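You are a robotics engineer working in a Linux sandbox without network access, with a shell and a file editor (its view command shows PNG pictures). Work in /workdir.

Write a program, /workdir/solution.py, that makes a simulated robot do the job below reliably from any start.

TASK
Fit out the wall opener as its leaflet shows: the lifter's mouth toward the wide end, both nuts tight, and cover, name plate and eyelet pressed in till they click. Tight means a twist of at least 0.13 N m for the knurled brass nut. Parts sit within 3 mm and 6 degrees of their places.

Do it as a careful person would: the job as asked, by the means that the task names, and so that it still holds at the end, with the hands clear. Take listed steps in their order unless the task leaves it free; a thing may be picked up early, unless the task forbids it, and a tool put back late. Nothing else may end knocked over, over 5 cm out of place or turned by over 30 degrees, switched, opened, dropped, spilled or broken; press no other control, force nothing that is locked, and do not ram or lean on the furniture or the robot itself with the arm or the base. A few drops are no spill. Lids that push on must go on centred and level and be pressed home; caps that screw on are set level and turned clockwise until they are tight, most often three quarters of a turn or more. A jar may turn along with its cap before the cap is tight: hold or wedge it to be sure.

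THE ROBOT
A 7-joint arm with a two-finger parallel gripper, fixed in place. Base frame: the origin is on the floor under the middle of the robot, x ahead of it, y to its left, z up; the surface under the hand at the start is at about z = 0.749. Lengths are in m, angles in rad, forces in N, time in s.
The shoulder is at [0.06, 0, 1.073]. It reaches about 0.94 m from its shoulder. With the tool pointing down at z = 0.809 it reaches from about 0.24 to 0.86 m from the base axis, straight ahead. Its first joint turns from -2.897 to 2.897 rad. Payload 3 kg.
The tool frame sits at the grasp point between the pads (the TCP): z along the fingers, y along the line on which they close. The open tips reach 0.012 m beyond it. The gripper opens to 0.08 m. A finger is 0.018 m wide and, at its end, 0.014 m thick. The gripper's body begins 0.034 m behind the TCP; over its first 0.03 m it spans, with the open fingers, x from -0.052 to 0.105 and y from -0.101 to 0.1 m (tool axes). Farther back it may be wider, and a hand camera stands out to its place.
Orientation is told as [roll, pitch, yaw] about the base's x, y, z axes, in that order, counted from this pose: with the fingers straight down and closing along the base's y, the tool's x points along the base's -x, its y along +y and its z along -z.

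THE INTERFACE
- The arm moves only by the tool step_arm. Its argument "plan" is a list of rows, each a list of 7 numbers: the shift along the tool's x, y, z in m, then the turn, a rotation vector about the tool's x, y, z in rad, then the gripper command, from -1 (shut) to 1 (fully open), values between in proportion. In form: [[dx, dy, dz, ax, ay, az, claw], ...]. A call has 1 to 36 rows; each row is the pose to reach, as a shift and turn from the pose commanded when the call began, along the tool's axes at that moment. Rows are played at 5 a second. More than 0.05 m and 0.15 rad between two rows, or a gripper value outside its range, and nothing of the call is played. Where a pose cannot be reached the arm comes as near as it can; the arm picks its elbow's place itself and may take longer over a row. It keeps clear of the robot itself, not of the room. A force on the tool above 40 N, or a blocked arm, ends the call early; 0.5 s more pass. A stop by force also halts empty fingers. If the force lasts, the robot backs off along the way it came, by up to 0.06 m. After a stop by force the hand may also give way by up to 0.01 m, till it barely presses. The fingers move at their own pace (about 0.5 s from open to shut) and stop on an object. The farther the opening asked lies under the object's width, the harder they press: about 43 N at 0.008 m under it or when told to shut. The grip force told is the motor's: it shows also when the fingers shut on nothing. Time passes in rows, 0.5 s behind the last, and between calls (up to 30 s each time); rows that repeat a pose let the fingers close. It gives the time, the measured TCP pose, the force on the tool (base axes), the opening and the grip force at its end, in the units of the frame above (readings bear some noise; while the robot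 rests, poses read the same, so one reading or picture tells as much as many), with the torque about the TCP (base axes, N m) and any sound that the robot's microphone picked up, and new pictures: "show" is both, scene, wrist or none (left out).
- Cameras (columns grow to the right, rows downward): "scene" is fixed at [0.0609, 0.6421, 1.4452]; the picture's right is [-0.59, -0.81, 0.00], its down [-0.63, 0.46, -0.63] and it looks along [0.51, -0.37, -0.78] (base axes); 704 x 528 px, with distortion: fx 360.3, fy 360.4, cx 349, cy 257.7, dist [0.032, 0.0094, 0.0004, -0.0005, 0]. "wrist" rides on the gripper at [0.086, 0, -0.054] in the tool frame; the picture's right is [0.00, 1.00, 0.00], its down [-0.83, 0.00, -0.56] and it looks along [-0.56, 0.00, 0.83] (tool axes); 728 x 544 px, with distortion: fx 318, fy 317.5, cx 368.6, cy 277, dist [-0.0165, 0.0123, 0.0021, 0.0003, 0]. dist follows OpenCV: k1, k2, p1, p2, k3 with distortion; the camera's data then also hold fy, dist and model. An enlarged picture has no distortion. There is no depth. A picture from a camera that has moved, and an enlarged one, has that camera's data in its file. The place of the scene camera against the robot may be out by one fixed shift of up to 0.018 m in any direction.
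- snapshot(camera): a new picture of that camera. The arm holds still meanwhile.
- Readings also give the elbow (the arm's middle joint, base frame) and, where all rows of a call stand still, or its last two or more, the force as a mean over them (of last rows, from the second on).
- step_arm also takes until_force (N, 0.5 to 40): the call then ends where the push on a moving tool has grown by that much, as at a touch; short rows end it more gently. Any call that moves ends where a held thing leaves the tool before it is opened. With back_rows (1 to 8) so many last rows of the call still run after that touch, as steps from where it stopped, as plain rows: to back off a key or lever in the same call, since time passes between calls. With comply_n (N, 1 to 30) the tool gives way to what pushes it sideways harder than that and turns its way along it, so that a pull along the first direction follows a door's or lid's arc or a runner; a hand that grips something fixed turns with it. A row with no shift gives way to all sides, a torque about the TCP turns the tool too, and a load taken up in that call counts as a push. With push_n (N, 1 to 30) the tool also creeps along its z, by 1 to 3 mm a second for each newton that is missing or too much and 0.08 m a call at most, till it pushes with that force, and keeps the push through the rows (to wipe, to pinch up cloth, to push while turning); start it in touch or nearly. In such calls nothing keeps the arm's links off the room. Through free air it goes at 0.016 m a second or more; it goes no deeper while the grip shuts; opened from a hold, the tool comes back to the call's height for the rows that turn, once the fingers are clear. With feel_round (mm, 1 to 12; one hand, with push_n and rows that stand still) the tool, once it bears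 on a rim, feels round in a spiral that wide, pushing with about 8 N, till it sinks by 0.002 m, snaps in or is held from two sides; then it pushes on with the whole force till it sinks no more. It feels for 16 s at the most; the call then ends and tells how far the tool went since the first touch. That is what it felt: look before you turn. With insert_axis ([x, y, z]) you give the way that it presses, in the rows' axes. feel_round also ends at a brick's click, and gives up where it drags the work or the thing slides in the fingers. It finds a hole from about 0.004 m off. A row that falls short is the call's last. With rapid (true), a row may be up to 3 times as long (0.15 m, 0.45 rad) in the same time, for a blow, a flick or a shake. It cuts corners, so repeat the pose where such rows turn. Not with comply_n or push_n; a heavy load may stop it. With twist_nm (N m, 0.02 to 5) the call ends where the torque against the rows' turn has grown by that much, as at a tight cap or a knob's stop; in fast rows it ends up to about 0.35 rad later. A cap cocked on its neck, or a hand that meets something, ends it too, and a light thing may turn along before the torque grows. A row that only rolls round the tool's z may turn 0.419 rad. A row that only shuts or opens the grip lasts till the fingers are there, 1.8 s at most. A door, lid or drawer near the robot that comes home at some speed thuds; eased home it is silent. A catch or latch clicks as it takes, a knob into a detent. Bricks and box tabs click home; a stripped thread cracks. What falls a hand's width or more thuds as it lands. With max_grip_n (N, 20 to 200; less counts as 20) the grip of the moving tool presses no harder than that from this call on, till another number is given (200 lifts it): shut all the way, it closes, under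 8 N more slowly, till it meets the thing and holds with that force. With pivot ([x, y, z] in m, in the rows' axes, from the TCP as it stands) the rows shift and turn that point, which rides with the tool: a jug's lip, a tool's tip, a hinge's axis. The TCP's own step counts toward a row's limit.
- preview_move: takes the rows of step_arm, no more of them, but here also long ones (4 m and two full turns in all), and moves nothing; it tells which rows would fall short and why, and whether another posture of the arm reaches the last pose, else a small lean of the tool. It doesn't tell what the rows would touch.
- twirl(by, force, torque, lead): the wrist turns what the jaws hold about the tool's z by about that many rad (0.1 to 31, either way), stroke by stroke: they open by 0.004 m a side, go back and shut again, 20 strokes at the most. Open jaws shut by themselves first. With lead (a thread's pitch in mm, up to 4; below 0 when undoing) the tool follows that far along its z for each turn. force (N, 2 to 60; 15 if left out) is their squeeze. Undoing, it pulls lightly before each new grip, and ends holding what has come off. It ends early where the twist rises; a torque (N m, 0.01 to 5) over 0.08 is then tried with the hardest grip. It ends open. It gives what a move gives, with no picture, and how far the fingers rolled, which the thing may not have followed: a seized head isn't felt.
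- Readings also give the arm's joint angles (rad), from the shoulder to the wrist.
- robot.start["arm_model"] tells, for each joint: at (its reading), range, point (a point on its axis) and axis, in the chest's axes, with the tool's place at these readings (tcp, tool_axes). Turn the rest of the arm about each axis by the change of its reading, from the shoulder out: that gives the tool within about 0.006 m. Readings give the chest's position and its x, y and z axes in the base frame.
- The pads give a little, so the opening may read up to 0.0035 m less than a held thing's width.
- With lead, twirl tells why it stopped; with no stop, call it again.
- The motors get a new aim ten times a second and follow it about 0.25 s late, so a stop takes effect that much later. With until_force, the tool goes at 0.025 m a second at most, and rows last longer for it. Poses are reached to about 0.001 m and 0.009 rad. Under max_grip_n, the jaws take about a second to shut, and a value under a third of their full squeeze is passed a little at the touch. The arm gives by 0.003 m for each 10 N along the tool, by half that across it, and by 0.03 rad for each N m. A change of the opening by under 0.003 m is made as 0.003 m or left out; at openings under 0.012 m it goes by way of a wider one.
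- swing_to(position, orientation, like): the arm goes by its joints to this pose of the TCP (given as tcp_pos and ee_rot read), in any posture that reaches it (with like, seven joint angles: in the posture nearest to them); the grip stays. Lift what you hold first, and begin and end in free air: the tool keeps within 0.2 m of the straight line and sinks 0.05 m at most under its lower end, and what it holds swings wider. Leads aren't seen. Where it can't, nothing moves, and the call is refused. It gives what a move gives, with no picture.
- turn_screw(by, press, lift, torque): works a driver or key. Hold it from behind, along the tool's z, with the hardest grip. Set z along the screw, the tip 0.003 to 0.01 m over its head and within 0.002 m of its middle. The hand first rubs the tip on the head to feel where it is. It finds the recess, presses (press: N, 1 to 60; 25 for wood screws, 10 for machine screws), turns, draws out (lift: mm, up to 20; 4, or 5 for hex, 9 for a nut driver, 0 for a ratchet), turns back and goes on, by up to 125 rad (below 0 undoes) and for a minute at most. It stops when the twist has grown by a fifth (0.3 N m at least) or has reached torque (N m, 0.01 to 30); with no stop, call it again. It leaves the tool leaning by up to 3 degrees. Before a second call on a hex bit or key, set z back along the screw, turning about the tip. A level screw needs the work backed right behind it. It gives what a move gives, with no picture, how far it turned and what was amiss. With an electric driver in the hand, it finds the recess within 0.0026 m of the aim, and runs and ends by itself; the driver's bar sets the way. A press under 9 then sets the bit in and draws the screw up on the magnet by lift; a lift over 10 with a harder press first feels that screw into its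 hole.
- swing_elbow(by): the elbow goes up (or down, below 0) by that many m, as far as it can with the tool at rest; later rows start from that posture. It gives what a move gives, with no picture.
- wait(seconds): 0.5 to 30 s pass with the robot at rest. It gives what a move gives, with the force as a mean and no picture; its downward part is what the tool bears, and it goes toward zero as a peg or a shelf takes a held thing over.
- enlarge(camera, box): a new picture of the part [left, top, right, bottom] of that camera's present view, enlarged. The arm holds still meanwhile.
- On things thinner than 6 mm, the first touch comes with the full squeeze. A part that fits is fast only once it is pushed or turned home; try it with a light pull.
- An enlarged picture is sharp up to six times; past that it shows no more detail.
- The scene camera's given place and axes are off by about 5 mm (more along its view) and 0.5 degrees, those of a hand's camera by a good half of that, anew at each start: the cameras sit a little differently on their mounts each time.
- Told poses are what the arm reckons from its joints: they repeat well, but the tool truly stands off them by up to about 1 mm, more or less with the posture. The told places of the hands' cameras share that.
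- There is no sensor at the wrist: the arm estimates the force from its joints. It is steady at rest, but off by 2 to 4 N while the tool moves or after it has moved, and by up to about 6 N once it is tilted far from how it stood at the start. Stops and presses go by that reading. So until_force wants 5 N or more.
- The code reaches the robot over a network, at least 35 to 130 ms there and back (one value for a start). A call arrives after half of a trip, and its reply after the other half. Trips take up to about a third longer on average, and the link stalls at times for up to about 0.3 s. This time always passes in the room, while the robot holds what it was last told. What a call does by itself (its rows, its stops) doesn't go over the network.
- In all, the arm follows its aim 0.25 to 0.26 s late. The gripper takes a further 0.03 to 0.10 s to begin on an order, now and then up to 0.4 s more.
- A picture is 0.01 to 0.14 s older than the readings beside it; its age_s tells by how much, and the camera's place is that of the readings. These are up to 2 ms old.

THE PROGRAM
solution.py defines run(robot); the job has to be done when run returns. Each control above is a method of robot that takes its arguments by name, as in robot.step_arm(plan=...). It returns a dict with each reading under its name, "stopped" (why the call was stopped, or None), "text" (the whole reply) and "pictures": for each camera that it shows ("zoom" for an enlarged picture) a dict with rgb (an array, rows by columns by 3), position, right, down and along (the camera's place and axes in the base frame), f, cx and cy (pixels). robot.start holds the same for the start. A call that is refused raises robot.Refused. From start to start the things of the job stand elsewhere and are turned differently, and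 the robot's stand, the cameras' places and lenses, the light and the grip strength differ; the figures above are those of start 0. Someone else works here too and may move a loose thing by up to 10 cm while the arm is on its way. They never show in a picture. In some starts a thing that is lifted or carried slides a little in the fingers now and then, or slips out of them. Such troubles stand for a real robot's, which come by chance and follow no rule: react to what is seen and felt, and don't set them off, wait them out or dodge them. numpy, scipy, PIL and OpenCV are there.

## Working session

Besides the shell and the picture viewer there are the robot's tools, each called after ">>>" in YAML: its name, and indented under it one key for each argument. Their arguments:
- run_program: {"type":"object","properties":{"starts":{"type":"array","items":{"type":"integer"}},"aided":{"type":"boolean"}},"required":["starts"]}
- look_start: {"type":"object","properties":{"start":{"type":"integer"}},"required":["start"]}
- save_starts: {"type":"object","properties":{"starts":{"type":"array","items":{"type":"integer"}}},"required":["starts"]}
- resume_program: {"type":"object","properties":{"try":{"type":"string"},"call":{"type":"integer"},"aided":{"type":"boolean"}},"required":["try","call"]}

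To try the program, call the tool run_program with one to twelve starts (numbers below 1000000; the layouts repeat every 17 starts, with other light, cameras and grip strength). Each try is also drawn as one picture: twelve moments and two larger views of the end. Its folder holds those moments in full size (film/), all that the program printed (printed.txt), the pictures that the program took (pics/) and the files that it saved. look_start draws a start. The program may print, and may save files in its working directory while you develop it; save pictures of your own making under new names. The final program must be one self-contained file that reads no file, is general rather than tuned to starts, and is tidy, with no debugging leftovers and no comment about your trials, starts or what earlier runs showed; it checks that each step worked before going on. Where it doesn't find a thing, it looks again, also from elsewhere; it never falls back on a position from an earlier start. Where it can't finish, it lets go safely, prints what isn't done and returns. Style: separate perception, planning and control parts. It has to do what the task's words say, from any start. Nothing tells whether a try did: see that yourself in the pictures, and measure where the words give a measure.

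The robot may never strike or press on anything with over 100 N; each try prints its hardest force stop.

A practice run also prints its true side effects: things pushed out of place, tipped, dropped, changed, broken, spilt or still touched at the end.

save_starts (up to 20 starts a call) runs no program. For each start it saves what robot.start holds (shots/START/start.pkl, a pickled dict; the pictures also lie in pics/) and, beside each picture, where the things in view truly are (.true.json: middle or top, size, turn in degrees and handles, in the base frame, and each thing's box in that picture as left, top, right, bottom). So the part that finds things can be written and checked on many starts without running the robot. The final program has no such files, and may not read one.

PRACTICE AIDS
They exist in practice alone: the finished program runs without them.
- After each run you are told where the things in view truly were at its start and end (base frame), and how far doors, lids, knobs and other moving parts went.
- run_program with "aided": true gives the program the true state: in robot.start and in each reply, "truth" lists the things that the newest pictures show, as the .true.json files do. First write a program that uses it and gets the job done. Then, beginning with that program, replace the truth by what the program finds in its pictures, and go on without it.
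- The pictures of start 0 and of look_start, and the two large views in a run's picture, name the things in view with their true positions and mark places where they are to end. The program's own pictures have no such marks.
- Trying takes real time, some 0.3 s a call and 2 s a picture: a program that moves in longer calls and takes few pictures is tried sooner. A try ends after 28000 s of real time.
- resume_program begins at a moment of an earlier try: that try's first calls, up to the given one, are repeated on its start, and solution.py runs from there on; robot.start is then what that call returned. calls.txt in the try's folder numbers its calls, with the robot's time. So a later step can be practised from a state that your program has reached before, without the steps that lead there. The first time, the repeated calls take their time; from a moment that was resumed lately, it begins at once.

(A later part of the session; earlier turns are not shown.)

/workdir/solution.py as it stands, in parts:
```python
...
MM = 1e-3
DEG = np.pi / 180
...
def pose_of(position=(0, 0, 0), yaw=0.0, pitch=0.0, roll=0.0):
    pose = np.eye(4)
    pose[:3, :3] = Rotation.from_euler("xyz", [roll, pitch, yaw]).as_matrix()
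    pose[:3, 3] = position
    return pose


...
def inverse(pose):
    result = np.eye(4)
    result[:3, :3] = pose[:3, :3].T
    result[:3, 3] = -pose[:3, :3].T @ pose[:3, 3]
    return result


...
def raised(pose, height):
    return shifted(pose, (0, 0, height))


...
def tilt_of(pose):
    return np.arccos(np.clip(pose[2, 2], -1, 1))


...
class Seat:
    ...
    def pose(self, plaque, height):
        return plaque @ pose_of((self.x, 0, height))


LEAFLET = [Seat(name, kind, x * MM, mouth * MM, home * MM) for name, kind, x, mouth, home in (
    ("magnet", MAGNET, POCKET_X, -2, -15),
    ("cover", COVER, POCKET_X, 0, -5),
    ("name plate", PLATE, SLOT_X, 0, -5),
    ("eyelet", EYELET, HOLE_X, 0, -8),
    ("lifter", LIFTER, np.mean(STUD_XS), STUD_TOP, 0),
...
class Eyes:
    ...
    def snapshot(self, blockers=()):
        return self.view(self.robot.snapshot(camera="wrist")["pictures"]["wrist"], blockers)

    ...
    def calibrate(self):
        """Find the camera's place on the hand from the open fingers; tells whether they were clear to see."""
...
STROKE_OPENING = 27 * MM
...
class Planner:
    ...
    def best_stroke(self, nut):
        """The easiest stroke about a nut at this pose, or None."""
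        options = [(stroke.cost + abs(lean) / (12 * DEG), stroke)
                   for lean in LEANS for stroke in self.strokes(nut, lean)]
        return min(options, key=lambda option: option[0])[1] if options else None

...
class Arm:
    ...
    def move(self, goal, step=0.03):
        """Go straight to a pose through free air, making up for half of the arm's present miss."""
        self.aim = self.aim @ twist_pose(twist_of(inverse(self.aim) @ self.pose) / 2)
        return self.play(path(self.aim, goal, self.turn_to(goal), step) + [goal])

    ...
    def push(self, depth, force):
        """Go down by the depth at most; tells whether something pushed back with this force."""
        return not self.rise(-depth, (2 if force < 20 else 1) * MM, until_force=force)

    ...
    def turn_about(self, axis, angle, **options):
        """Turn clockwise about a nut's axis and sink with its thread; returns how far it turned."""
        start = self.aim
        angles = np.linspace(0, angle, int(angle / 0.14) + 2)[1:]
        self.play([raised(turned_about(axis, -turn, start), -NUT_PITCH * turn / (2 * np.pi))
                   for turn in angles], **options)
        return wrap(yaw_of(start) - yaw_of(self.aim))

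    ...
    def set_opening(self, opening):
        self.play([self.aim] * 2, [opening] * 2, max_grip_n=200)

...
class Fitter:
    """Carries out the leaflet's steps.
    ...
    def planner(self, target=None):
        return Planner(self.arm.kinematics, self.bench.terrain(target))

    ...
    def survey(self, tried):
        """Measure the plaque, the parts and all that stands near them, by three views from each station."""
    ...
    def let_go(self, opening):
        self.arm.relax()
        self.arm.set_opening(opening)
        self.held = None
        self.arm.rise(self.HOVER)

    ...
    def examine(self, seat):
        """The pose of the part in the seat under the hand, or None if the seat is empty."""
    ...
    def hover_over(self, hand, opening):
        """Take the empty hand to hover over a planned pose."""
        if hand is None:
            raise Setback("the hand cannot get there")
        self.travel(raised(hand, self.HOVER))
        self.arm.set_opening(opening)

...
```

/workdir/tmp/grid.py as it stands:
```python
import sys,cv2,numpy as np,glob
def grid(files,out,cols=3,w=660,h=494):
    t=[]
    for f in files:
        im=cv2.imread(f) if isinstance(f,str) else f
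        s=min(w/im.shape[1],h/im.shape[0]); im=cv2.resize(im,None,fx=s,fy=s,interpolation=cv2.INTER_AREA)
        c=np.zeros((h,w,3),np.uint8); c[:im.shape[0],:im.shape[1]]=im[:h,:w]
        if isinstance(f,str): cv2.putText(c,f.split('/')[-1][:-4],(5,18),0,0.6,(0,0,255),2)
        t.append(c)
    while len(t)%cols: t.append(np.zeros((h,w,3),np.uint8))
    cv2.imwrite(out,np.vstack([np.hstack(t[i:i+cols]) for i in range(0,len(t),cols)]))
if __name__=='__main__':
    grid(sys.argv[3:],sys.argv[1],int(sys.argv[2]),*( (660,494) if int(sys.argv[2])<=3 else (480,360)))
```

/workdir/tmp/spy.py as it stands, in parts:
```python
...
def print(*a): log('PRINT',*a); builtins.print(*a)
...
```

>>> run_program:
  starts: [102,103,106,109,110,114,117,105]

```text
start 102: the program ran to its end; ended at 934 s after 409 calls; force stops 0; side effects: none; picture: runs/031_start102/film.png
truly, at the start (base frame, m): pot magnet middle [0.297, 0.403, 0.745], turned 110.0 degrees; hooded iron lifter middle [0.341, 0.674, 0.752], turned -149.0 degrees; walnut magnet cover middle [0.304, 0.31, 0.748], turned -168.0 degrees; green name plate middle [0.412, 0.479, 0.747], turned -25.0 degrees; brass hanging eyelet middle [0.355, 0.506, 0.748], turned 86.0 degrees; knurled brass nut middle [0.372, 0.36, 0.748], turned -114.0 degrees; knurled brass nut middle [0.356, 0.45, 0.748], turned 123.0 degrees; caddy end panel middle [0.543, 0.16, 0.808], turned 0.0 degrees; caddy cross divider middle [0.565, 0.205, 0.779], turned 0.0 degrees; caddy end panel middle [0.385, 0.205, 0.808], turned 0.0 degrees; pine slat middle [0.45, 0.116, 0.758], turned -90.0 degrees; pine slat middle [0.45, 0.078, 0.758], turned -90.0 degrees; caddy cross divider middle [0.363, 0.16, 0.779],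 turned 0.0 degrees; pine slat middle [0.45, 0.041, 0.758], turned -90.0 degrees; walnut grip middle [0.607, 0.015, 0.765], turned -2.0 degrees; walnut slat middle [0.45, 0.003, 0.758], turned -90.0 degrees
truly, at the end (base frame, m): hooded iron lifter middle [0.53, 0.496, 0.781], turned -90.0 degrees; walnut magnet cover middle [0.529, 0.408, 0.772], turned -160.0 degrees; green name plate middle [0.529, 0.352, 0.771], turned -90.0 degrees; brass hanging eyelet middle [0.529, 0.577, 0.769], turned 81.0 degrees; knurled brass nut middle [0.529, 0.46, 0.783], turned -125.0 degrees; knurled brass nut middle [0.529, 0.532, 0.783], turned 109.0 degrees; opener plaque middle [0.529, 0.46, 0.766], turned -90.0 degrees; caddy end panel middle [0.385, 0.205, 0.808], turned 0.0 degrees; caddy cross divider middle [0.565, 0.205, 0.779], turned 0.0 degrees; caddy end panel middle [0.543, 0.16, 0.808], turned 0.0 degrees; leaflet middle [0.792, 0.459, 0.873], turned -88.0 degrees; caddy cross divider middle [0.363, 0.16, 0.779], turned 0.0 degrees; pine slat middle [0.45, 0.116, 0.758], turned -90.0 degrees
truly, parts that move: brown carton right wall turns from 90 (shut) to 0 (open) degrees: 2 at the start, 2 to 2 on the way, 2 at the end; brown carton right bottom flap turns from 90 (shut) to 0 (open) degrees: -0 at the start, -0 to -0 on the way, -0 at the end; brown carton right top flap turns from 90 (shut) to 0 (open) degrees: -0 at the start, -0 to -0 on the way, -0 at the end; brown carton back wall turns from 90 (shut) to 0 (open) degrees: 178 at the start, 178 to 178 on the way, 178 at the end; brown carton back bottom flap turns from 90 (shut) to 0 (open) degrees: 0 at the start, 0 to 0 on the way, 0 at the end
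Setback: the cover is no longer where it was.
The wall opener is fitted out.

start 103: the program ran to its end; ended at 915 s after 373 calls; force stops 0; side effects: none; picture: runs/031_start103/film.png
truly, at the start (base frame, m): pot magnet middle [0.563, 0.623, 0.745], turned -34.0 degrees; hooded iron lifter middle [0.363, 0.464, 0.752], turned 94.0 degrees; walnut magnet cover middle [0.303, 0.205, 0.748], turned -74.0 degrees; green name plate middle [0.313, 0.357, 0.747], turned -136.0 degrees; brass hanging eyelet middle [0.375, 0.341, 0.748], turned -110.0 degrees; knurled brass nut middle [0.288, 0.267, 0.748], turned 139.0 degrees; knurled brass nut middle [0.383, 0.215, 0.748], turned 27.0 degrees; caddy end panel middle [0.385, 0.155, 0.808], turned 0.0 degrees; caddy cross divider middle [0.363, 0.11, 0.779], turned 0.0 degrees
truly, at the end (base frame, m): hooded iron lifter middle [0.529, 0.447, 0.781], turned -91.0 degrees; walnut magnet cover middle [0.529, 0.359, 0.772], turned -81.0 degrees; green name plate middle [0.529, 0.303, 0.771], turned -90.0 degrees; brass hanging eyelet middle [0.53, 0.528, 0.769], turned -110.0 degrees; knurled brass nut middle [0.53, 0.483, 0.783], turned 102.0 degrees; knurled brass nut middle [0.529, 0.411, 0.783], turned -169.0 degrees; opener plaque middle [0.529, 0.411, 0.766], turned -90.0 degrees; caddy end panel middle [0.385, 0.155, 0.808], turned 0.0 degrees; caddy cross divider middle [0.565, 0.155, 0.779], turned 0.0 degrees; caddy end panel middle [0.543, 0.11, 0.808], turned 0.0 degrees; leaflet middle [0.801, 0.411, 0.873], turned -91.0 degrees; caddy cross divider middle [0.363, 0.11, 0.779], turned 0.0 degrees; pine slat middle [0.45, 0.066, 0.758], turned -90.0 degrees
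truly, parts that move: brown carton right top flap turns from 90 (shut) to 0 (open) degrees: -0 at the start, -0 to -0 on the way, -0 at the end; brown carton right wall turns from 90 (shut) to 0 (open) degrees: 2 at the start, 2 to 2 on the way, 2 at the end
The wall opener is fitted out.

start 106: the program ran to its end; ended at 942 s after 395 calls; force stops 0; side effects: none; picture: runs/031_start106/film.png
truly, at the start (base frame, m): pot magnet middle [0.553, 0.342, 0.745], turned 153.0 degrees; hooded iron lifter middle [0.366, 0.555, 0.752], turned -90.0 degrees; walnut magnet cover middle [0.546, 0.42, 0.748], turned -163.0 degrees; green name plate middle [0.44, 0.4, 0.747], turned -135.0 degrees; brass hanging eyelet middle [0.441, 0.67, 0.748], turned -147.0 degrees; knurled brass nut middle [0.46, 0.483, 0.748], turned 150.0 degrees; knurled brass nut middle [0.629, 0.349, 0.748], turned 80.0 degrees; caddy end panel middle [0.693, 0.276, 0.808], turned 45.0 degrees; caddy cross divider middle [0.709, 0.228, 0.779], turned 45.0 degrees
truly, at the end (base frame, m): hooded iron lifter middle [0.589, 0.584, 0.781], turned -45.0 degrees; walnut magnet cover middle [0.651, 0.522, 0.772], turned 177.0 degrees; green name plate middle [0.691, 0.482, 0.771], turned -45.0 degrees; brass hanging eyelet middle [0.532, 0.641, 0.769], turned 151.0 degrees; knurled brass nut middle [0.614, 0.559, 0.783], turned 179.0 degrees; knurled brass nut middle [0.563, 0.61, 0.783], turned -84.0 degrees; opener plaque middle [0.614, 0.559, 0.766], turned -45.0 degrees; caddy end panel middle [0.693, 0.276, 0.808], turned 45.0 degrees; leaflet middle [0.805, 0.749, 0.873], turned -45.0 degrees; caddy cross divider middle [0.82, 0.403, 0.779], turned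 45.0 degrees; caddy end panel middle [0.837, 0.356, 0.808], turned 45.0 degrees; caddy cross divider middle [0.709, 0.228, 0.779], turned 45.0 degrees
truly, parts that move: brown carton right top flap turns from 90 (shut) to 0 (open) degrees: -0 at the start, -0 to -0 on the way, -0 at the end; brown carton right wall turns from 90 (shut) to 0 (open) degrees: 2 at the start, 2 to 2 on the way, 2 at the end; brown carton right bottom flap turns from 90 (shut) to 0 (open) degrees: -0 at the start, -0 to -0 on the way, -0 at the end; brown carton back bottom flap turns from 90 (shut) to 0 (open) degrees: 0 at the start, 0 to 0 on the way, 0 at the end
Setback: the name plate slipped out of the fingers.
The wall opener is fitted out.

start 109: the program ran to its end; ended at 920 s after 387 calls; force stops 0; side effects: none; picture: runs/031_start109/film.png
truly, at the start (base frame, m): pot magnet middle [0.37, 0.729, 0.745], turned 66.0 degrees; hooded iron lifter middle [0.362, 0.642, 0.752], turned -163.0 degrees; walnut magnet cover middle [0.429, 0.405, 0.748], turned -172.0 degrees; green name plate middle [0.356, 0.546, 0.747], turned -93.0 degrees; brass hanging eyelet middle [0.461, 0.582, 0.748], turned -86.0 degrees; knurled brass nut middle [0.382, 0.476, 0.748], turned -164.0 degrees; knurled brass nut middle [0.353, 0.386, 0.748], turned 119.0 degrees
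truly, at the end (base frame, m): hooded iron lifter middle [0.58, 0.597, 0.781], turned -91.0 degrees; walnut magnet cover middle [0.579, 0.509, 0.772], turned 180.0 degrees; green name plate middle [0.579, 0.453, 0.771], turned -91.0 degrees; brass hanging eyelet middle [0.581, 0.678, 0.769], turned -9.0 degrees; knurled brass nut middle [0.58, 0.633, 0.783], turned 152.0 degrees; knurled brass nut middle [0.58, 0.561, 0.783], turned -109.0 degrees; opener plaque middle [0.58, 0.561, 0.766], turned -90.0 degrees; caddy end panel middle [0.435, 0.305, 0.808], turned 0.0 degrees; caddy cross divider middle [0.615, 0.305, 0.779], turned 0.0 degrees; leaflet middle [0.841, 0.56, 0.873], turned -91.0 degrees; caddy end panel middle [0.593, 0.26, 0.808], turned 0.0 degrees; caddy cross divider middle [0.413, 0.26, 0.779], turned 0.0 degrees; pine slat middle [0.5, 0.215, 0.758], turned -90.0 degrees
truly, parts that move: brown carton right bottom flap turns from 90 (shut) to 0 (open) degrees: -0 at the start, -0 to -0 on the way, -0 at the end; brown carton right wall turns from 90 (shut) to 0 (open) degrees: 2 at the start, 2 to 2 on the way, 2 at the end; brown carton back bottom flap turns from 90 (shut) to 0 (open) degrees: 0 at the start, 0 to 0 on the way, 0 at the end
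The wall opener is fitted out.

start 110: the program ran to its end; ended at 1223 s after 514 calls; force stops 0; side effects: none; picture: runs/031_start110/film.png
truly, at the start (base frame, m): pot magnet middle [0.459, 0.448, 0.745], turned -115.0 degrees; hooded iron lifter middle [0.465, 0.544, 0.752], turned -92.0 degrees; walnut magnet cover middle [0.408, 0.389, 0.748], turned -162.0 degrees; green name plate middle [0.496, 0.381, 0.747], turned -145.0 degrees; brass hanging eyelet middle [0.433, 0.681, 0.748], turned 23.0 degrees; knurled brass nut middle [0.478, 0.725, 0.748], turned -24.0 degrees; knurled brass nut middle [0.387, 0.461, 0.748], turned 47.0 degrees; caddy end panel middle [0.485, 0.305, 0.808], turned 0.0 degrees; caddy cross divider middle [0.463, 0.26, 0.779], turned 0.0 degrees; pine slat middle [0.55, 0.215, 0.758], turned -90.0 degrees; caddy end panel middle [0.643, 0.26, 0.808], turned 0.0 degrees; pine slat middle [0.55, 0.178, 0.758], turned -90.0 degrees; pine slat middle [0.55, 0.14, 0.758], turned -90.0 degrees; walnut slat middle [0.55, 0.103, 0.758], turned -90.0 degrees; caddy cross divider middle [0.665, 0.305, 0.779], turned 0.0 degrees; walnut slat middle [0.55, 0.065, 0.758], turned -90.0 degrees
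truly, at the end (base frame, m): hooded iron lifter middle [0.63, 0.596, 0.781], turned -91.0 degrees; walnut magnet cover middle [0.629, 0.508, 0.772], turned -175.0 degrees; green name plate middle [0.629, 0.452, 0.771], turned -91.0 degrees; brass hanging eyelet middle [0.631, 0.677, 0.769], turned 72.0 degrees; knurled brass nut middle [0.63, 0.632, 0.783], turned -45.0 degrees; knurled brass nut middle [0.63, 0.56, 0.783], turned 9.0 degrees; opener plaque middle [0.63, 0.56, 0.766], turned -90.0 degrees; leaflet middle [0.881, 0.562, 0.873], turned -92.0 degrees; caddy end panel middle [0.485, 0.305, 0.808], turned 0.0 degrees; caddy cross divider middle [0.665, 0.305, 0.779], turned 0.0 degrees; caddy end panel middle [0.643, 0.26, 0.808], turned 0.0 degrees; caddy cross divider middle [0.463, 0.26, 0.779], turned 0.0 degrees; pine slat middle [0.55, 0.215, 0.758], turned -90.0 degrees
truly, parts that move: brown carton right bottom flap turns from 90 (shut) to 0 (open) degrees: -0 at the start, -0 to -0 on the way, -0 at the end; brown carton right wall turns from 90 (shut) to 0 (open) degrees: 2 at the start, 2 to 2 on the way, 2 at the end; brown carton right top flap turns from 90 (shut) to 0 (open) degrees: -0 at the start, -0 to -0 on the way, -0 at the end
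Setback: the cover is no longer where it was.
Setback: the second nut did not come tight.
The wall opener is fitted out.

start 114: the program ran to its end; ended at 955 s after 396 calls; force stops 0; side effects: none; picture: runs/031_start114/film.png
truly, at the start (base frame, m): pot magnet middle [0.531, 0.406, 0.745], turned 61.0 degrees; hooded iron lifter middle [0.326, 0.463, 0.752], turned 89.0 degrees; walnut magnet cover middle [0.551, 0.48, 0.748], turned -23.0 degrees; green name plate middle [0.248, 0.454, 0.747], turned 69.0 degrees; brass hanging eyelet middle [0.24, 0.565, 0.748], turned 107.0 degrees; knurled brass nut middle [0.478, 0.506, 0.748], turned 69.0 degrees; knurled brass nut middle [0.472, 0.459, 0.748], turned -39.0 degrees; caddy end panel middle [0.695, 0.485, 0.808], turned 90.0 degrees; caddy cross divider middle [0.74, 0.463, 0.779], turned 90.0 degrees
truly, at the end (base frame, m): hooded iron lifter middle [0.404, 0.63, 0.781], turned -1.0 degrees; walnut magnet cover middle [0.492, 0.629, 0.772], turned -11.0 degrees; green name plate middle [0.548, 0.629, 0.771], turned -1.0 degrees; brass hanging eyelet middle [0.323, 0.631, 0.769], turned 103.0 degrees; knurled brass nut middle [0.368, 0.63, 0.783], turned -33.0 degrees; knurled brass nut middle [0.44, 0.63, 0.783], turned -146.0 degrees; opener plaque middle [0.44, 0.63, 0.766], turned -1.0 degrees; leaflet middle [0.44, 0.899, 0.873], turned 0.0 degrees; caddy end panel middle [0.695, 0.485, 0.808], turned 90.0 degrees; caddy cross divider middle [0.695, 0.665, 0.779], turned 90.0 degrees; caddy end panel middle [0.74, 0.643, 0.808], turned 90.0 degrees; shipping label middle [0.06, 0.655, 0.815], turned 0.0 degrees; caddy cross divider middle [0.74, 0.463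, 0.779], turned 90.0 degrees
truly, parts that move: brown carton right wall turns from 90 (shut) to 0 (open) degrees: 2 at the start, 2 to 2 on the way, 2 at the end; brown carton right top flap turns from 90 (shut) to 0 (open) degrees: -0 at the start, -0 to -0 on the way, -0 at the end; brown carton right bottom flap turns from 90 (shut) to 0 (open) degrees: -0 at the start, -0 to -0 on the way, -0 at the end; brown carton back bottom flap turns from 90 (shut) to 0 (open) degrees: 0 at the start, 0 to 0 on the way, 0 at the end
The wall opener is fitted out.

start 117: the program ran to its end; ended at 896 s after 377 calls; force stops 0; side effects: none; picture: runs/031_start117/film.png
truly, at the start (base frame, m): pot magnet middle [0.196, 0.675, 0.745], turned 7.0 degrees; hooded iron lifter middle [0.209, 0.452, 0.752], turned 137.0 degrees; walnut magnet cover middle [0.546, 0.496, 0.748], turned -96.0 degrees; green name plate middle [0.397, 0.465, 0.747], turned -12.0 degrees; brass hanging eyelet middle [0.295, 0.533, 0.748], turned 48.0 degrees; knurled brass nut middle [0.448, 0.493, 0.748], turned -21.0 degrees; knurled brass nut middle [0.343, 0.459, 0.748], turned -55.0 degrees; caddy end panel middle [0.645, 0.535, 0.808], turned 90.0 degrees
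truly, at the end (base frame, m): hooded iron lifter middle [0.353, 0.68, 0.781], turned -1.0 degrees; walnut magnet cover middle [0.442, 0.679, 0.772], turned -78.0 degrees; green name plate middle [0.498, 0.679, 0.771], turned 0.0 degrees; brass hanging eyelet middle [0.273, 0.68, 0.769], turned 55.0 degrees; knurled brass nut middle [0.318, 0.68, 0.783], turned -115.0 degrees; knurled brass nut middle [0.39, 0.679, 0.783], turned -162.0 degrees; opener plaque middle [0.39, 0.679, 0.766], turned 0.0 degrees; caddy end panel middle [0.645, 0.535, 0.808], turned 90.0 degrees; caddy cross divider middle [0.645, 0.715, 0.779], turned 90.0 degrees; leaflet middle [0.387, 0.967, 0.873], turned 4.0 degrees; caddy end panel middle [0.69, 0.693, 0.808], turned 90.0 degrees; caddy cross divider middle [0.69, 0.513, 0.779], turned 90.0 degrees; shipping label middle [0.01, 0.705, 0.815], turned 0.0 degrees
truly, parts that move: brown carton right bottom flap turns from 90 (shut) to 0 (open) degrees: -0 at the start, -0 to -0 on the way, -0 at the end; brown carton right wall turns from 90 (shut) to 0 (open) degrees: 2 at the start, 2 to 2 on the way, 2 at the end; brown carton back bottom flap turns from 90 (shut) to 0 (open) degrees: 0 at the start, 0 to 0 on the way, 0 at the end; brown carton right top flap turns from 90 (shut) to 0 (open) degrees: -0 at the start, -0 to -0 on the way, -0 at the end
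The wall opener is fitted out.

start 105: the program ran to its end; ended at 960 s after 402 calls; force stops 0; side effects: none; picture: runs/031_start105/film.png
truly, at the start (base frame, m): pot magnet middle [0.507, 0.27, 0.745], turned -89.0 degrees; hooded iron lifter middle [0.458, 0.665, 0.752], turned -120.0 degrees; walnut magnet cover middle [0.49, 0.458, 0.748], turned 90.0 degrees; green name plate middle [0.456, 0.351, 0.747], turned -168.0 degrees; brass hanging eyelet middle [0.475, 0.578, 0.748], turned 48.0 degrees; knurled brass nut middle [0.426, 0.573, 0.748], turned -95.0 degrees; knurled brass nut middle [0.395, 0.322, 0.748], turned -36.0 degrees; caddy end panel middle [0.485, 0.205, 0.808], turned 0.0 degrees; caddy cross divider middle [0.463, 0.16, 0.779], turned 0.0 degrees; pine slat middle [0.55, 0.116, 0.758], turned -90.0 degrees; pine slat middle [0.55, 0.078, 0.758], turned -90.0 degrees; pine slat middle [0.55, 0.041, 0.758], turned -90.0 degrees; caddy end panel middle [0.643, 0.16, 0.808], turned 0.0 degrees; walnut slat middle [0.55, 0.003, 0.758], turned -90.0 degrees; walnut slat middle [0.55, -0.034, 0.758], turned -90.0 degrees; caddy cross divider middle [0.665, 0.205, 0.779], turned 0.0 degrees
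truly, at the end (base frame, m): hooded iron lifter middle [0.63, 0.497, 0.781], turned -91.0 degrees; walnut magnet cover middle [0.629, 0.409, 0.772], turned 78.0 degrees; green name plate middle [0.629, 0.353, 0.771], turned -91.0 degrees; brass hanging eyelet middle [0.631, 0.578, 0.769], turned -8.0 degrees; knurled brass nut middle [0.63, 0.533, 0.783], turned -111.0 degrees; knurled brass nut middle [0.63, 0.461, 0.783], turned -31.0 degrees; opener plaque middle [0.63, 0.461, 0.766], turned -90.0 degrees; caddy end panel middle [0.485, 0.205, 0.808], turned 0.0 degrees; caddy cross divider middle [0.665, 0.205, 0.779], turned 0.0 degrees; caddy end panel middle [0.643, 0.16, 0.808], turned 0.0 degrees; leaflet middle [0.923, 0.468, 0.873], turned -89.0 degrees; caddy cross divider middle [0.463, 0.16, 0.779], turned 0.0 degrees; pine slat middle [0.55, 0.116, 0.758], turned -90.0 degrees
truly, parts that move: brown carton right bottom flap turns from 90 (shut) to 0 (open) degrees: -0 at the start, -0 to -0 on the way, -0 at the end; brown carton right wall turns from 90 (shut) to 0 (open) degrees: 2 at the start, 2 to 2 on the way, 2 at the end; brown carton back bottom flap turns from 90 (shut) to 0 (open) degrees: 0 at the start, 0 to 0 on the way, 0 at the end
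Setback: the lifter is no longer where it was.
The wall opener is fitted out.
```

```bash
cd /workdir; cp solution.py tmp/final_031.py; ls runs/031_start110 | head; tail -n 150 runs/031_start110/calls.txt | cut -c1-210
```

```text
calls.txt
film
film.png
pics
printed.txt
solution.py
365 815.5 s step_arm
366 817.6 s step_arm
367 821.8 s step_arm
368 824.0 s step_arm
369 827.8 s step_arm
370 829.9 s step_arm
371 833.5 s step_arm
372 835.6 s step_arm
373 839.4 s step_arm
374 841.7 s step_arm
375 845.5 s step_arm
376 847.6 s step_arm
377 852.1 s step_arm
378 854.3 s step_arm
379 858.0 s step_arm
380 860.2 s step_arm
381 864.7 s step_arm
382 867.0 s step_arm
383 870.8 s step_arm
384 873.7 s step_arm
385 877.3 s step_arm
386 879.5 s step_arm
387 884.0 s step_arm
388 886.2 s step_arm
389 890.5 s step_arm
390 892.7 s step_arm
391 896.6 s step_arm
392 898.8 s step_arm
393 902.5 s step_arm
394 904.7 s step_arm
395 909.3 s step_arm
396 911.4 s step_arm
397 915.2 s step_arm
398 917.3 s step_arm
399 921.9 s step_arm
400 924.1 s step_arm
401 928.7 s step_arm
402 930.8 s step_arm
403 935.2 s step_arm
404 937.5 s step_arm
405 941.6 s step_arm
406 943.8 s step_arm
407 948.4 s step_arm
408 950.5 s step_arm
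409 954.5 s step_arm
410 956.6 s step_arm
411 960.6 s step_arm
412 962.8 s step_arm
413 966.9 s step_arm
414 969.1 s step_arm
415 973.2 s step_arm
416 975.4 s step_arm
417 979.4 s step_arm
418 981.7 s step_arm
419 985.7 s step_arm
420 987.8 s step_arm
421 992.0 s step_arm
422 994.1 s step_arm
423 998.3 s step_arm
424 1000.5 s step_arm
425 1004.6 s step_arm
426 1006.8 s step_arm
427 1010.8 s step_arm
428 1012.9 s step_arm
429 1017.1 s step_arm
430 1019.2 s step_arm
431 1023.4 s step_arm
432 1026.0 s step_arm
433 1030.2 s step_arm
434 1032.4 s step_arm
435 1036.5 s step_arm
436 1038.6 s step_arm
437 1041.9 s step_arm
438 1044.1 s step_arm
439 1047.8 s step_arm
440 1050.0 s step_arm
441 1053.7 s step_arm
442 1056.4 s step_arm
443 1060.1 s step_arm
444 1060.9 s step_arm
445 1062.1 s step_arm
446 1063.4 s step_arm
447 1064.4 s step_arm
448 1065.7 s step_arm
449 1067.6 s step_arm
450 1069.6 s swing_to
451 1071.0 s step_arm
452 1072.3 s step_arm
453 1072.4 s enlarge
454 1074.5 s step_arm
455 1076.8 s swing_to
456 1078.2 s step_arm
457 1079.5 s step_arm
458 1079.6 s enlarge
459 1081.0 s step_arm
460 1083.6 s step_arm
461 1085.3 s step_arm
462 1087.5 s step_arm
463 1091.2 s step_arm
464 1093.4 s step_arm
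465 1097.2 s step_arm
466 1099.3 s step_arm
467 1103.1 s step_arm
468 1105.2 s step_arm
469 1109.0 s step_arm
470 1111.1 s step_arm
471 1114.9 s step_arm
472 1117.0 s step_arm
473 1120.8 s step_arm
474 1122.9 s step_arm
475 1126.7 s step_arm
476 1128.8 s step_arm
477 1132.6 s step_arm
478 1134.8 s step_arm
479 1138.5 s step_arm
480 1140.7 s step_arm
481 1144.5 s step_arm
482 1146.6 s step_arm
483 1150.3 s step_arm
484 1153.3 s step_arm
485 1157.1 s step_arm
486 1157.9 s step_arm
487 1159.8 s step_arm
488 1162.4 s step_arm
489 1166.1 s step_arm
490 1166.9 s step_arm
491 1168.9 s step_arm
492 1169.8 s step_arm
493 1172.2 s step_arm
494 1174.3 s step_arm
495 1177.9 s step_arm
496 1180.8 s step_arm
497 1184.6 s step_arm
498 1186.0 s step_arm
499 1188.7 s step_arm
500 1191.3 s step_arm
501 1195.0 s step_arm
502 1198.4 s step_arm
503 1202.1 s step_arm
504 1202.9 s step_arm
505 1204.8 s step_arm
506 1206.9 s step_arm
507 1210.5 s step_arm
508 1212.6 s step_arm
509 1213.6 s step_arm
510 1214.9 s step_arm
511 1215.0 s enlarge
512 1216.5 s step_arm
513 1221.7 s swing_to
514 1223.0 s step_arm
```

View /workdir/runs/031_start110/film.png

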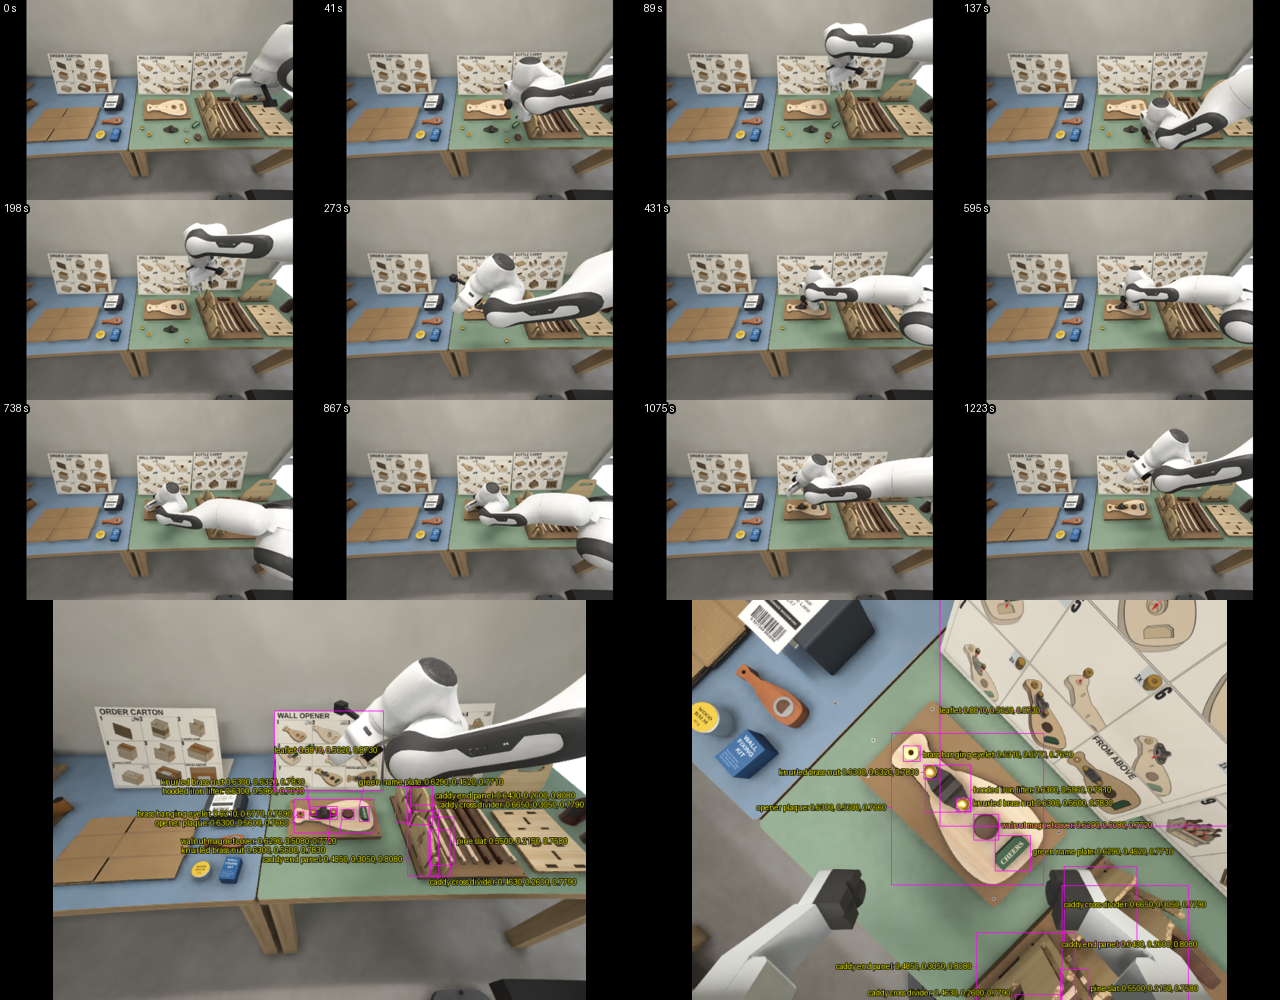

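```bash
cd /workdir && ls tmp | tr '\n' ' '; ls runs | tr '\n' ' '; grep -l "twist_nm" tmp/*.py; cat tmp/lib.py | head -60
```

```text
a.png b.png ba.py ba1.pkl base.py brief.sh dev.py dims.py dims2.py dims3.py docstring.txt e1.py ed.py final_031.py geo.py grid.py held.pkl lib.py m0.png m1.png m2.png mk_small.py mont.py o.png outl.py run1.py run2.py run3.py run_survey.py short.py small spy.py src_022 src_024 src_027 src_030 survey.py t1.py t10.py t11.py t12.py t13.py t14.py t15.py t2.py t20.py t21.py t22.py t3.py t30.py t31.py t32.py t33.py t34.py t35.py t36.py t4.py t40.py t41.py t42.py t43.py t44.py t45.py t5.py t50.py t51.py t52.py t53.py t54.py t55.py t56.py t57.py t58.py t59.py t6.py t60.py t7.py t8.py t9.py tidy1.py unused.py v.py vandal.py 002_start1 003_start0 004_start0 005_start1 006_start1 007_start0 007_start8 008_start0 009_start0 010_start0 011_start0 012_start0 013_start0 014_start17 014_start18 014_start20 014_start21 014_start25 014_start29 014_start32 015_start0 016_start0 016_start12 016_start2 016_start5 017_start5 018_start2 019_start12 020_start0 020_start13 020_start2 020_start3 020_start6 020_start7 021_start0 022_start12 022_start13 022_start3 022_start35 022_start38 022_start42 022_start43 022_start44 022_start45 022_start48 022_start49 022_start50 023_start1 023_start12 023_start5 023_start9 024_start18 024_start21 024_start22 024_start26 024_start27 024_start30 025_start13 025_start22 025_start43 025_start44 025_start48 025_start52 025_start55 025_start58 025_start59 025_start62 025_start66 025_start67 026_start51 026_start53 026_start54 026_start55 026_start57 026_start58 026_start63 026_start64 027_start54 027_start57 027_start64 027_start66 027_start72 027_start80 027_start83 027_start84 028_start12 028_start26 028_start27 028_start29 028_start30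 028_start35 029_start12 029_start20 029_start21 029_start22 029_start30 029_start35 030_start12 030_start25 030_start38 030_start42 030_start7 030_start8 031_start102 031_start103 031_start105 031_start106 031_start109 031_start110 031_start114 031_start117 tmp/final_031.py
import sys,glob,pickle,json,os; sys.path.insert(0,'/workdir/tmp')
for _f in sorted(glob.glob('/workdir/src/[a-y]_*.py')): exec(compile(open(_f).read(),_f,'exec'))
from grid import grid
def keep(*a,**k): pass
def log(*a): pass
def draw(v,shape,pose,col=(0,0,255),im=None):
    im=v.rgb[...,::-1].copy() if im is None else im
    rows,px,n,s=v.edges(shape,inverse(v.pose)@pose)
    for p in px: cv2.circle(im,tuple(np.round(p*16).astype(int)),20,col,-1,cv2.LINE_AA,4)
    return im
np.set_printoptions(suppress=True,linewidth=170)
def hand(d): r,p,y=d['o']['ee_rot']; return pose_of(d['o']['tcp_pos'],y,p,r)
def load(r):
    r=r if r.startswith('runs') else glob.glob(f'/workdir/runs/{r}')[0]
    if os.path.exists(r+'/data.pkl'): Z=pickle.load(open(r+'/data.pkl','rb'))
    else:
        Z=dict(data=[]); f=open(r+'/stream.pkl','rb')
        while True:
            try: x=pickle.load(f)
            except Exception: break
            if x[0]=='start': Z['start']=x[1]
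            elif x[0]=='pic': Z['data'].append(x[1])
            else: Z['data'][-1].setdefault('kept',{})[x[1]]=x[2]
    for d in Z['data']: d['pic']['rgb']=cv2.imdecode(d['pic']['rgb'],1)
    return Z['data'],Z['start']
NAMES={'pot magnet':'magnet','walnut magnet cover':'cover','green name plate':'name plate','brass hanging eyelet':'eyelet','hooded iron lifter':'lifter','knurled brass nut':'nut'}
def mount_of(D,s):
    d=[d for d in D if d['pic']['f']>400 and d['cam']=='wrist'][0]
    m=inverse(hand(dict(o=s)))@told_pose(s['pictures']['wrist']); v=View(d['pic'],m)
    F,sc=search_pose(v,FINGER_MARKS,[np.eye(4)],shift_grid(np.eye(3),[7*MM]*3,0.7*MM),0.7*MM)
    F,su=fit_pose([v],FINGER_MARKS,F,[2*MM]*3+[AIM_ERROR]*3)
    return inverse(F)@m,su
def wview(d,m): H=hand(d); return View(d['pic'],H@m,[(finger_shape(d['o']['finger_gap']),H)])
def truth_plaque(D):
    t=[t for d in D for t in d['truth'] or [] if t['name']=='opener plaque'][0]; return pose_of((*t['centre'][:2],0.7688),t['yaw']*DEG)
def rebuild(r):
    D,s=load(r); m,su=mount_of(D,s)
    V=[wview(d,m) for d in D if d['pic']['f']<400 and d['cam']=='wrist'][:9]; shots=[V[0:3],V[3:6],V[6:9]]
    b=Bench(); sc=s['pictures']['scene']; b.guess_plaque([View(sc,told_pose(sc))]); c=b.measure_plaque(V,inverse(m)[:3,3]); m=m@c
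    for v in V: v.pose=v.pose@c
    sg=[x for vs in (shots[1],shots[0],shots[2]) for x in b.note_parts(vs[0])]
    b.note_standing(shots,sg)
    return D,s,m,b,Kinematics(s)
def show_terrain(T,out):
    h=(np.clip((T.heights-T.table)/0.08,0,1)*255).astype(np.uint8)
    im=cv2.applyColorMap(cv2.resize(h[300:2100,300:2100],None,fx=.5,fy=.5,interpolation=cv2.INTER_NEAREST),cv2.COLORMAP_TURBO)[::-1]
    if out: cv2.imwrite(out,im)
    return im
def small(r):
    Z=pickle.load(open(f'/workdir/tmp/small/{r}/data.pkl','rb'))
    for d in Z['data']: d['pic']['rgb']=cv2.imdecode(d['pic']['rgb'],1)
    return Z['data'],Z['start']
SMALL=sorted(os.listdir('/workdir/tmp/small'))
```

```bash
cd /workdir && grep -n "test\|twist_nm" runs/027_start54/log.txt | tail -32 | cut -c1-260; python - <<'EOF'
import json,glob
f=sorted(glob.glob('/workdir/shots/0/pics/*.true.json'))[0]; print(open(f).read()[:900])
EOF
```

```text
324:   #246 step_ 8 {'twist_nm': 0.1932} 598.2 [0.629, 0.4604, 0.7926] [-0.3  0.  92.6] F [ 0.1  1.5 -1.6] Tz -0.19 0.0195 28.1 [ 0.6  0.9  0.2  1.4 -0.2  0.8 -0.8] stopped in row 5: the torque grew by the amount asked; the commanded pose is now the measu 
325:test 1
327:   #248 step_ 8 {'twist_nm': 0.1932} 602.1 [0.6287, 0.4608, 0.7941] [-1.000e-01 -1.000e-01  1.188e+02] F [ 0.9 -0.2 -0.7] Tz -0.16 0.0201 27.2 [ 0.5  1.   0.3  1.4 -0.3  0.9 -1.3] stopped in row 2: the torque grew by the amount asked; the commanded pose is
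328:test 1
330:   #250 step_ 8 {'twist_nm': 0.1932} 605.0 [0.6289, 0.4606, 0.7942] [ 0.000e+00 -1.000e-01  1.185e+02] F [ 1.4  1.6 -1.4] Tz -0.1 0.0199 28.2 [ 0.5  1.   0.3  1.4 -0.3  0.9 -1.2] stopped in row 2: the torque grew by the amount asked; the commanded pose is 
331:test 1
451:   #355 step_ 9 {'twist_nm': 0.1918} 891.6 [0.6303, 0.533, 0.7945] [-1.000e-01  1.000e-01  1.107e+02] F [ 1.4  1.2 -0.2] Tz -0.25 0.0195 27.9 [ 0.8  1.1 -0.   1.   0.   1.  -1.2] stopped in row 3: the torque grew by the amount asked; the commanded pose is 
452:test 1
454:   #357 step_ 9 {'twist_nm': 0.1918} 895.4 [0.6293, 0.5337, 0.7941] [  0.   -0.3 121.1] F [-1.4  2.  -1.3] Tz -0.12 0.0196 28.3 [ 0.7  1.1  0.   1.  -0.   1.  -1.4] stopped in row 3: the torque grew by the amount asked; the commanded pose is now the measu 
455:test 1
457:   #359 step_ 9 {'twist_nm': 0.1918} 899.3 [0.6312, 0.5315, 0.7944] [1.000e-01 2.000e-01 1.167e+02] F [ 0.1  0.4 -1.5] Tz -0.34 0.0195 28.5 [ 0.7  1.1  0.   1.  -0.   1.  -1.3] stopped in row 3: the torque grew by the amount asked; the commanded pose is no
458:test 1
{"time_s": 0.0, "things": [{"name": "pot magnet", "centre": [0.297, 0.403, 0.745], "size": [0.025, 0.025, 0.01], "yaw": 110.0, "tilt": 0, "foot_top_z": [0.74, 0.75], "box": [369, 338, 381, 352]}, {"name": "hooded iron lifter", "centre": [0.342, 0.674, 0.752], "size": [0.096, 0.042, 0.024], "yaw": -149.0, "tilt": 0, "foot_top_z": [0.74, 0.764], "box": [219, 393, 267, 425]}, {"name": "walnut magnet cover", "centre": [0.305, 0.309, 0.748], "size": [0.04, 0.04, 0.016], "yaw": -168.0, "tilt": 0, "foot_top_z": [0.74, 0.756], "box": [398, 308, 417, 327]}, {"name": "green name plate", "centre": [0.412, 0.479, 0.747], "size": [0.026, 0.06, 0.014], "yaw": -25.0, "tilt": 0, "foot_top_z": [0.74, 0.754], "box":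 [299, 314, 328, 332]}, {"name": "brass hanging eyelet", "centre": [0.355, 0.505, 0.748], "size": [0.024, 0.024, 0.016], "yaw": 86.0, "tilt": 0, "foot_top_z": [0.74, 0.756], "box": [311, 343, 3
```

```bash
cd /workdir && cat > tmp/gauge.py <<'EOF'

def run(robot):
    f=Fitter(robot); arm,b=f.arm,f.bench
    T=robot.snapshot(camera='wrist')['truth']
    p=[t for t in T if t['name']=='opener plaque'][0]
    nuts=[t for t in T if 'nut' in t['name'] and 'brass' in t['name']]
    b.plaque=pose_of((*p['centre'][:2],0.7688),p['yaw']*DEG); b.seated=list(LEAFLET)
    f.eyes.calibrate(); f.survey(0)
    for seat in LEAFLET[5:]:
        planned=seat.pose(b.plaque,seat.home); stroke=f.planner().best_stroke(planned)
        f.hover_over(stroke.start,STROKE_OPENING); f.examine(seat)
        axis=seat.pose(b.plaque,seat.home); start=axis@inverse(planned)@stroke.start
        arm.move(raised(start,16*MM),0.01); arm.push(16*MM,9)
        def read():
            o=robot.step_arm(plan=[[0,0,0,0,0,0,-1 if arm.opening==0 else 2*arm.opening/0.08-1]]*3,show='wrist')
            n=[t for t in o['truth'] if t['name']=='knurled brass nut' and np.linalg.norm(np.array(t['centre'][:2])-axis[:2,3])<0.01]
            return o['ft_torque'][2],n[0]['yaw'] if n else None,o['grip_force']
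        print(seat.name,'stroke',round(stroke.angle/DEG),'lean',round(tilt_of(start)/DEG),'free',read())
        arm.set_opening(0.0); rows=[]
        for k in range(14):
            rows.append(read()); arm.turn_about(axis,1.0*DEG)
            if abs(rows[-1][0]-rows[0][0])>0.45: break
        print(' ',rows); f.let_go(STROKE_OPENING)
EOF
cat tmp/final_031.py tmp/gauge.py > solution.py
```

```text
(no output)
```

>>> resume_program:
  try: "031_start110"
  call: 514
  aided: true

```text
start 110: the program crashed; ended at 1223 s after 0 calls; force stops 0; side effects: none; picture: runs/032_start110/film.png
truly, at the start (base frame, m): pot magnet middle [0.459, 0.448, 0.745], turned -115.0 degrees; hooded iron lifter middle [0.465, 0.544, 0.752], turned -92.0 degrees; walnut magnet cover middle [0.408, 0.389, 0.748], turned -162.0 degrees; green name plate middle [0.496, 0.381, 0.747], turned -145.0 degrees; brass hanging eyelet middle [0.433, 0.681, 0.748], turned 23.0 degrees; knurled brass nut middle [0.478, 0.725, 0.748], turned -24.0 degrees; knurled brass nut middle [0.387, 0.461, 0.748], turned 47.0 degrees; caddy end panel middle [0.485, 0.305, 0.808], turned 0.0 degrees; caddy cross divider middle [0.463, 0.26, 0.779], turned 0.0 degrees; pine slat middle [0.55, 0.215, 0.758], turned -90.0 degrees; caddy end panel middle [0.643, 0.26, 0.808], turned 0.0 degrees; pine slat middle [0.55, 0.178, 0.758], turned -90.0 degrees; pine slat middle [0.55, 0.14, 0.758], turned -90.0 degrees; walnut slat middle [0.55, 0.103, 0.758], turned -90.0 degrees; caddy cross divider middle [0.665, 0.305, 0.779], turned 0.0 degrees; walnut slat middle [0.55, 0.065, 0.758], turned -90.0 degrees
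truly, at the end (base frame, m): hooded iron lifter middle [0.63, 0.596, 0.781], turned -91.0 degrees; walnut magnet cover middle [0.629, 0.508, 0.772], turned -175.0 degrees; green name plate middle [0.629, 0.452, 0.771], turned -91.0 degrees; brass hanging eyelet middle [0.631, 0.677, 0.769], turned 72.0 degrees; knurled brass nut middle [0.63, 0.632, 0.783], turned -45.0 degrees; knurled brass nut middle [0.63, 0.56, 0.783], turned 9.0 degrees; opener plaque middle [0.63, 0.56, 0.766], turned -90.0 degrees; leaflet middle [0.881, 0.562, 0.873], turned -92.0 degrees; caddy end panel middle [0.485, 0.305, 0.808], turned 0.0 degrees; caddy cross divider middle [0.665, 0.305, 0.779], turned 0.0 degrees; caddy end panel middle [0.643, 0.26, 0.808], turned 0.0 degrees; caddy cross divider middle [0.463, 0.26, 0.779], turned 0.0 degrees; pine slat middle [0.55, 0.215, 0.758], turned -90.0 degrees
truly, parts that move: brown carton right bottom flap turns from 90 (shut) to 0 (open) degrees: -0 at the start, -0 to -0 on the way, -0 at the end; brown carton right wall turns from 90 (shut) to 0 (open) degrees: 2 at the start, 2 to 2 on the way, 2 at the end; brown carton back bottom flap turns from 90 (shut) to 0 (open) degrees: 0 at the start, 0 to 0 on the way, 0 at the end
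Traceback (most recent call last):
  File "solution.py", line 2132, in run
    f=Fitter(robot); arm,b=f.arm,f.bench
  File "solution.py", line 1674, in __init__
    self.eyes = Eyes(robot, self.arm)
                ~~~~^^^^^^^^^^^^^^^^^
  File "solution.py", line 822, in __init__
    self.lens = robot.start["pictures"]["wrist"]
                ~~~~~~~~~~~~~~~~~~~~~~~^^^^^^^^^
KeyError: 'wrist'
```

```bash
cd /workdir && sed -i "s/^    f=Fitter(robot); arm,b/    robot.start['pictures']=robot.snapshot(camera='wrist')['pictures']\n&/" tmp/gauge.py && cat tmp/final_031.py tmp/gauge.py > solution.py
```

```text
(no output)
```

>>> resume_program:
  try: "031_start110"
  call: 514
  aided: true

```text
start 110: the program ran to its end; ended at 1333 s after 98 calls; force stops 0; side effects: none; picture: runs/033_start110/film.png
truly, at the start (base frame, m): pot magnet middle [0.459, 0.448, 0.745], turned -115.0 degrees; hooded iron lifter middle [0.465, 0.544, 0.752], turned -92.0 degrees; walnut magnet cover middle [0.408, 0.389, 0.748], turned -162.0 degrees; green name plate middle [0.496, 0.381, 0.747], turned -145.0 degrees; brass hanging eyelet middle [0.433, 0.681, 0.748], turned 23.0 degrees; knurled brass nut middle [0.478, 0.725, 0.748], turned -24.0 degrees; knurled brass nut middle [0.387, 0.461, 0.748], turned 47.0 degrees; caddy end panel middle [0.485, 0.305, 0.808], turned 0.0 degrees; caddy cross divider middle [0.463, 0.26, 0.779], turned 0.0 degrees; pine slat middle [0.55, 0.215, 0.758], turned -90.0 degrees; caddy end panel middle [0.643, 0.26, 0.808], turned 0.0 degrees; pine slat middle [0.55, 0.178, 0.758], turned -90.0 degrees; pine slat middle [0.55, 0.14, 0.758], turned -90.0 degrees; walnut slat middle [0.55, 0.103, 0.758],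 turned -90.0 degrees; caddy cross divider middle [0.665, 0.305, 0.779], turned 0.0 degrees; walnut slat middle [0.55, 0.065, 0.758], turned -90.0 degrees
truly, at the end (base frame, m): hooded iron lifter middle [0.63, 0.597, 0.781], turned -91.0 degrees; walnut magnet cover middle [0.629, 0.508, 0.772], turned -175.0 degrees; green name plate middle [0.629, 0.452, 0.771], turned -91.0 degrees; brass hanging eyelet middle [0.631, 0.677, 0.769], turned 72.0 degrees; knurled brass nut middle [0.63, 0.632, 0.783], turned -46.0 degrees; knurled brass nut middle [0.63, 0.56, 0.783], turned 7.0 degrees; opener plaque middle [0.63, 0.56, 0.766], turned -91.0 degrees; leaflet middle [0.881, 0.562, 0.873], turned -92.0 degrees; shipping label middle [0.655, 0.94, 0.815], turned -90.0 degrees; cherry pocket opener middle [0.535, 0.925, 0.749], turned -87.0 degrees; label feeder middle [0.681, 0.94, 0.777], turned -90.0 degrees; blue fixings pack middle [0.435, 0.88, 0.755], turned -95.0 degrees; caddy cross divider middle [0.665, 0.305, 0.779], turned 0.0 degrees; caddy end panel middle [0.485, 0.305, 0.808], turned 0.0 degrees; caddy end panel middle [0.643, 0.26, 0.808], turned 0.0 degrees; round balm tin middle [0.435, 0.965, 0.754], turned -90.0 degrees
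first nut stroke 52 lean 8 free (0.18, 9.0, 0.0)
  [(0.16, 9.0, 32.2), (0.27, 9.0, 32.1), (0.25, 9.0, 31.6), (0.22, 8.0, 32.1), (0.27, 8.0, 32.1), (0.42, 8.0, 31.3), (0.23, 8.0, 32.2), (0.17, 8.0, 32.0), (0.12, 7.0, 32.3), (0.32, 7.0, 32.3), (0.22, 7.0, 32.2), (0.27, 7.0, 31.9), (0.17, 7.0, 32.7), (0.27, 7.0, 32.1)]
second nut stroke 58 lean 29 free (-0.09, -45.0, 0.0)
  [(-0.02, -45.0, 32.1), (0.13, -45.0, 31.8), (0.08, -45.0, 32.0), (0.13, -45.0, 32.7), (0.02, -46.0, 31.6), (0.14, -46.0, 31.7), (0.14, -46.0, 32.5), (0.08, -46.0, 31.8), (-0.06, -46.0, 31.4), (-0.06, -46.0, 32.2), (0.09, -46.0, 31.8), (0.09, -46.0, 31.7), (0.1, -46.0, 31.9), (0.04, -46.0, 32.1)]
```

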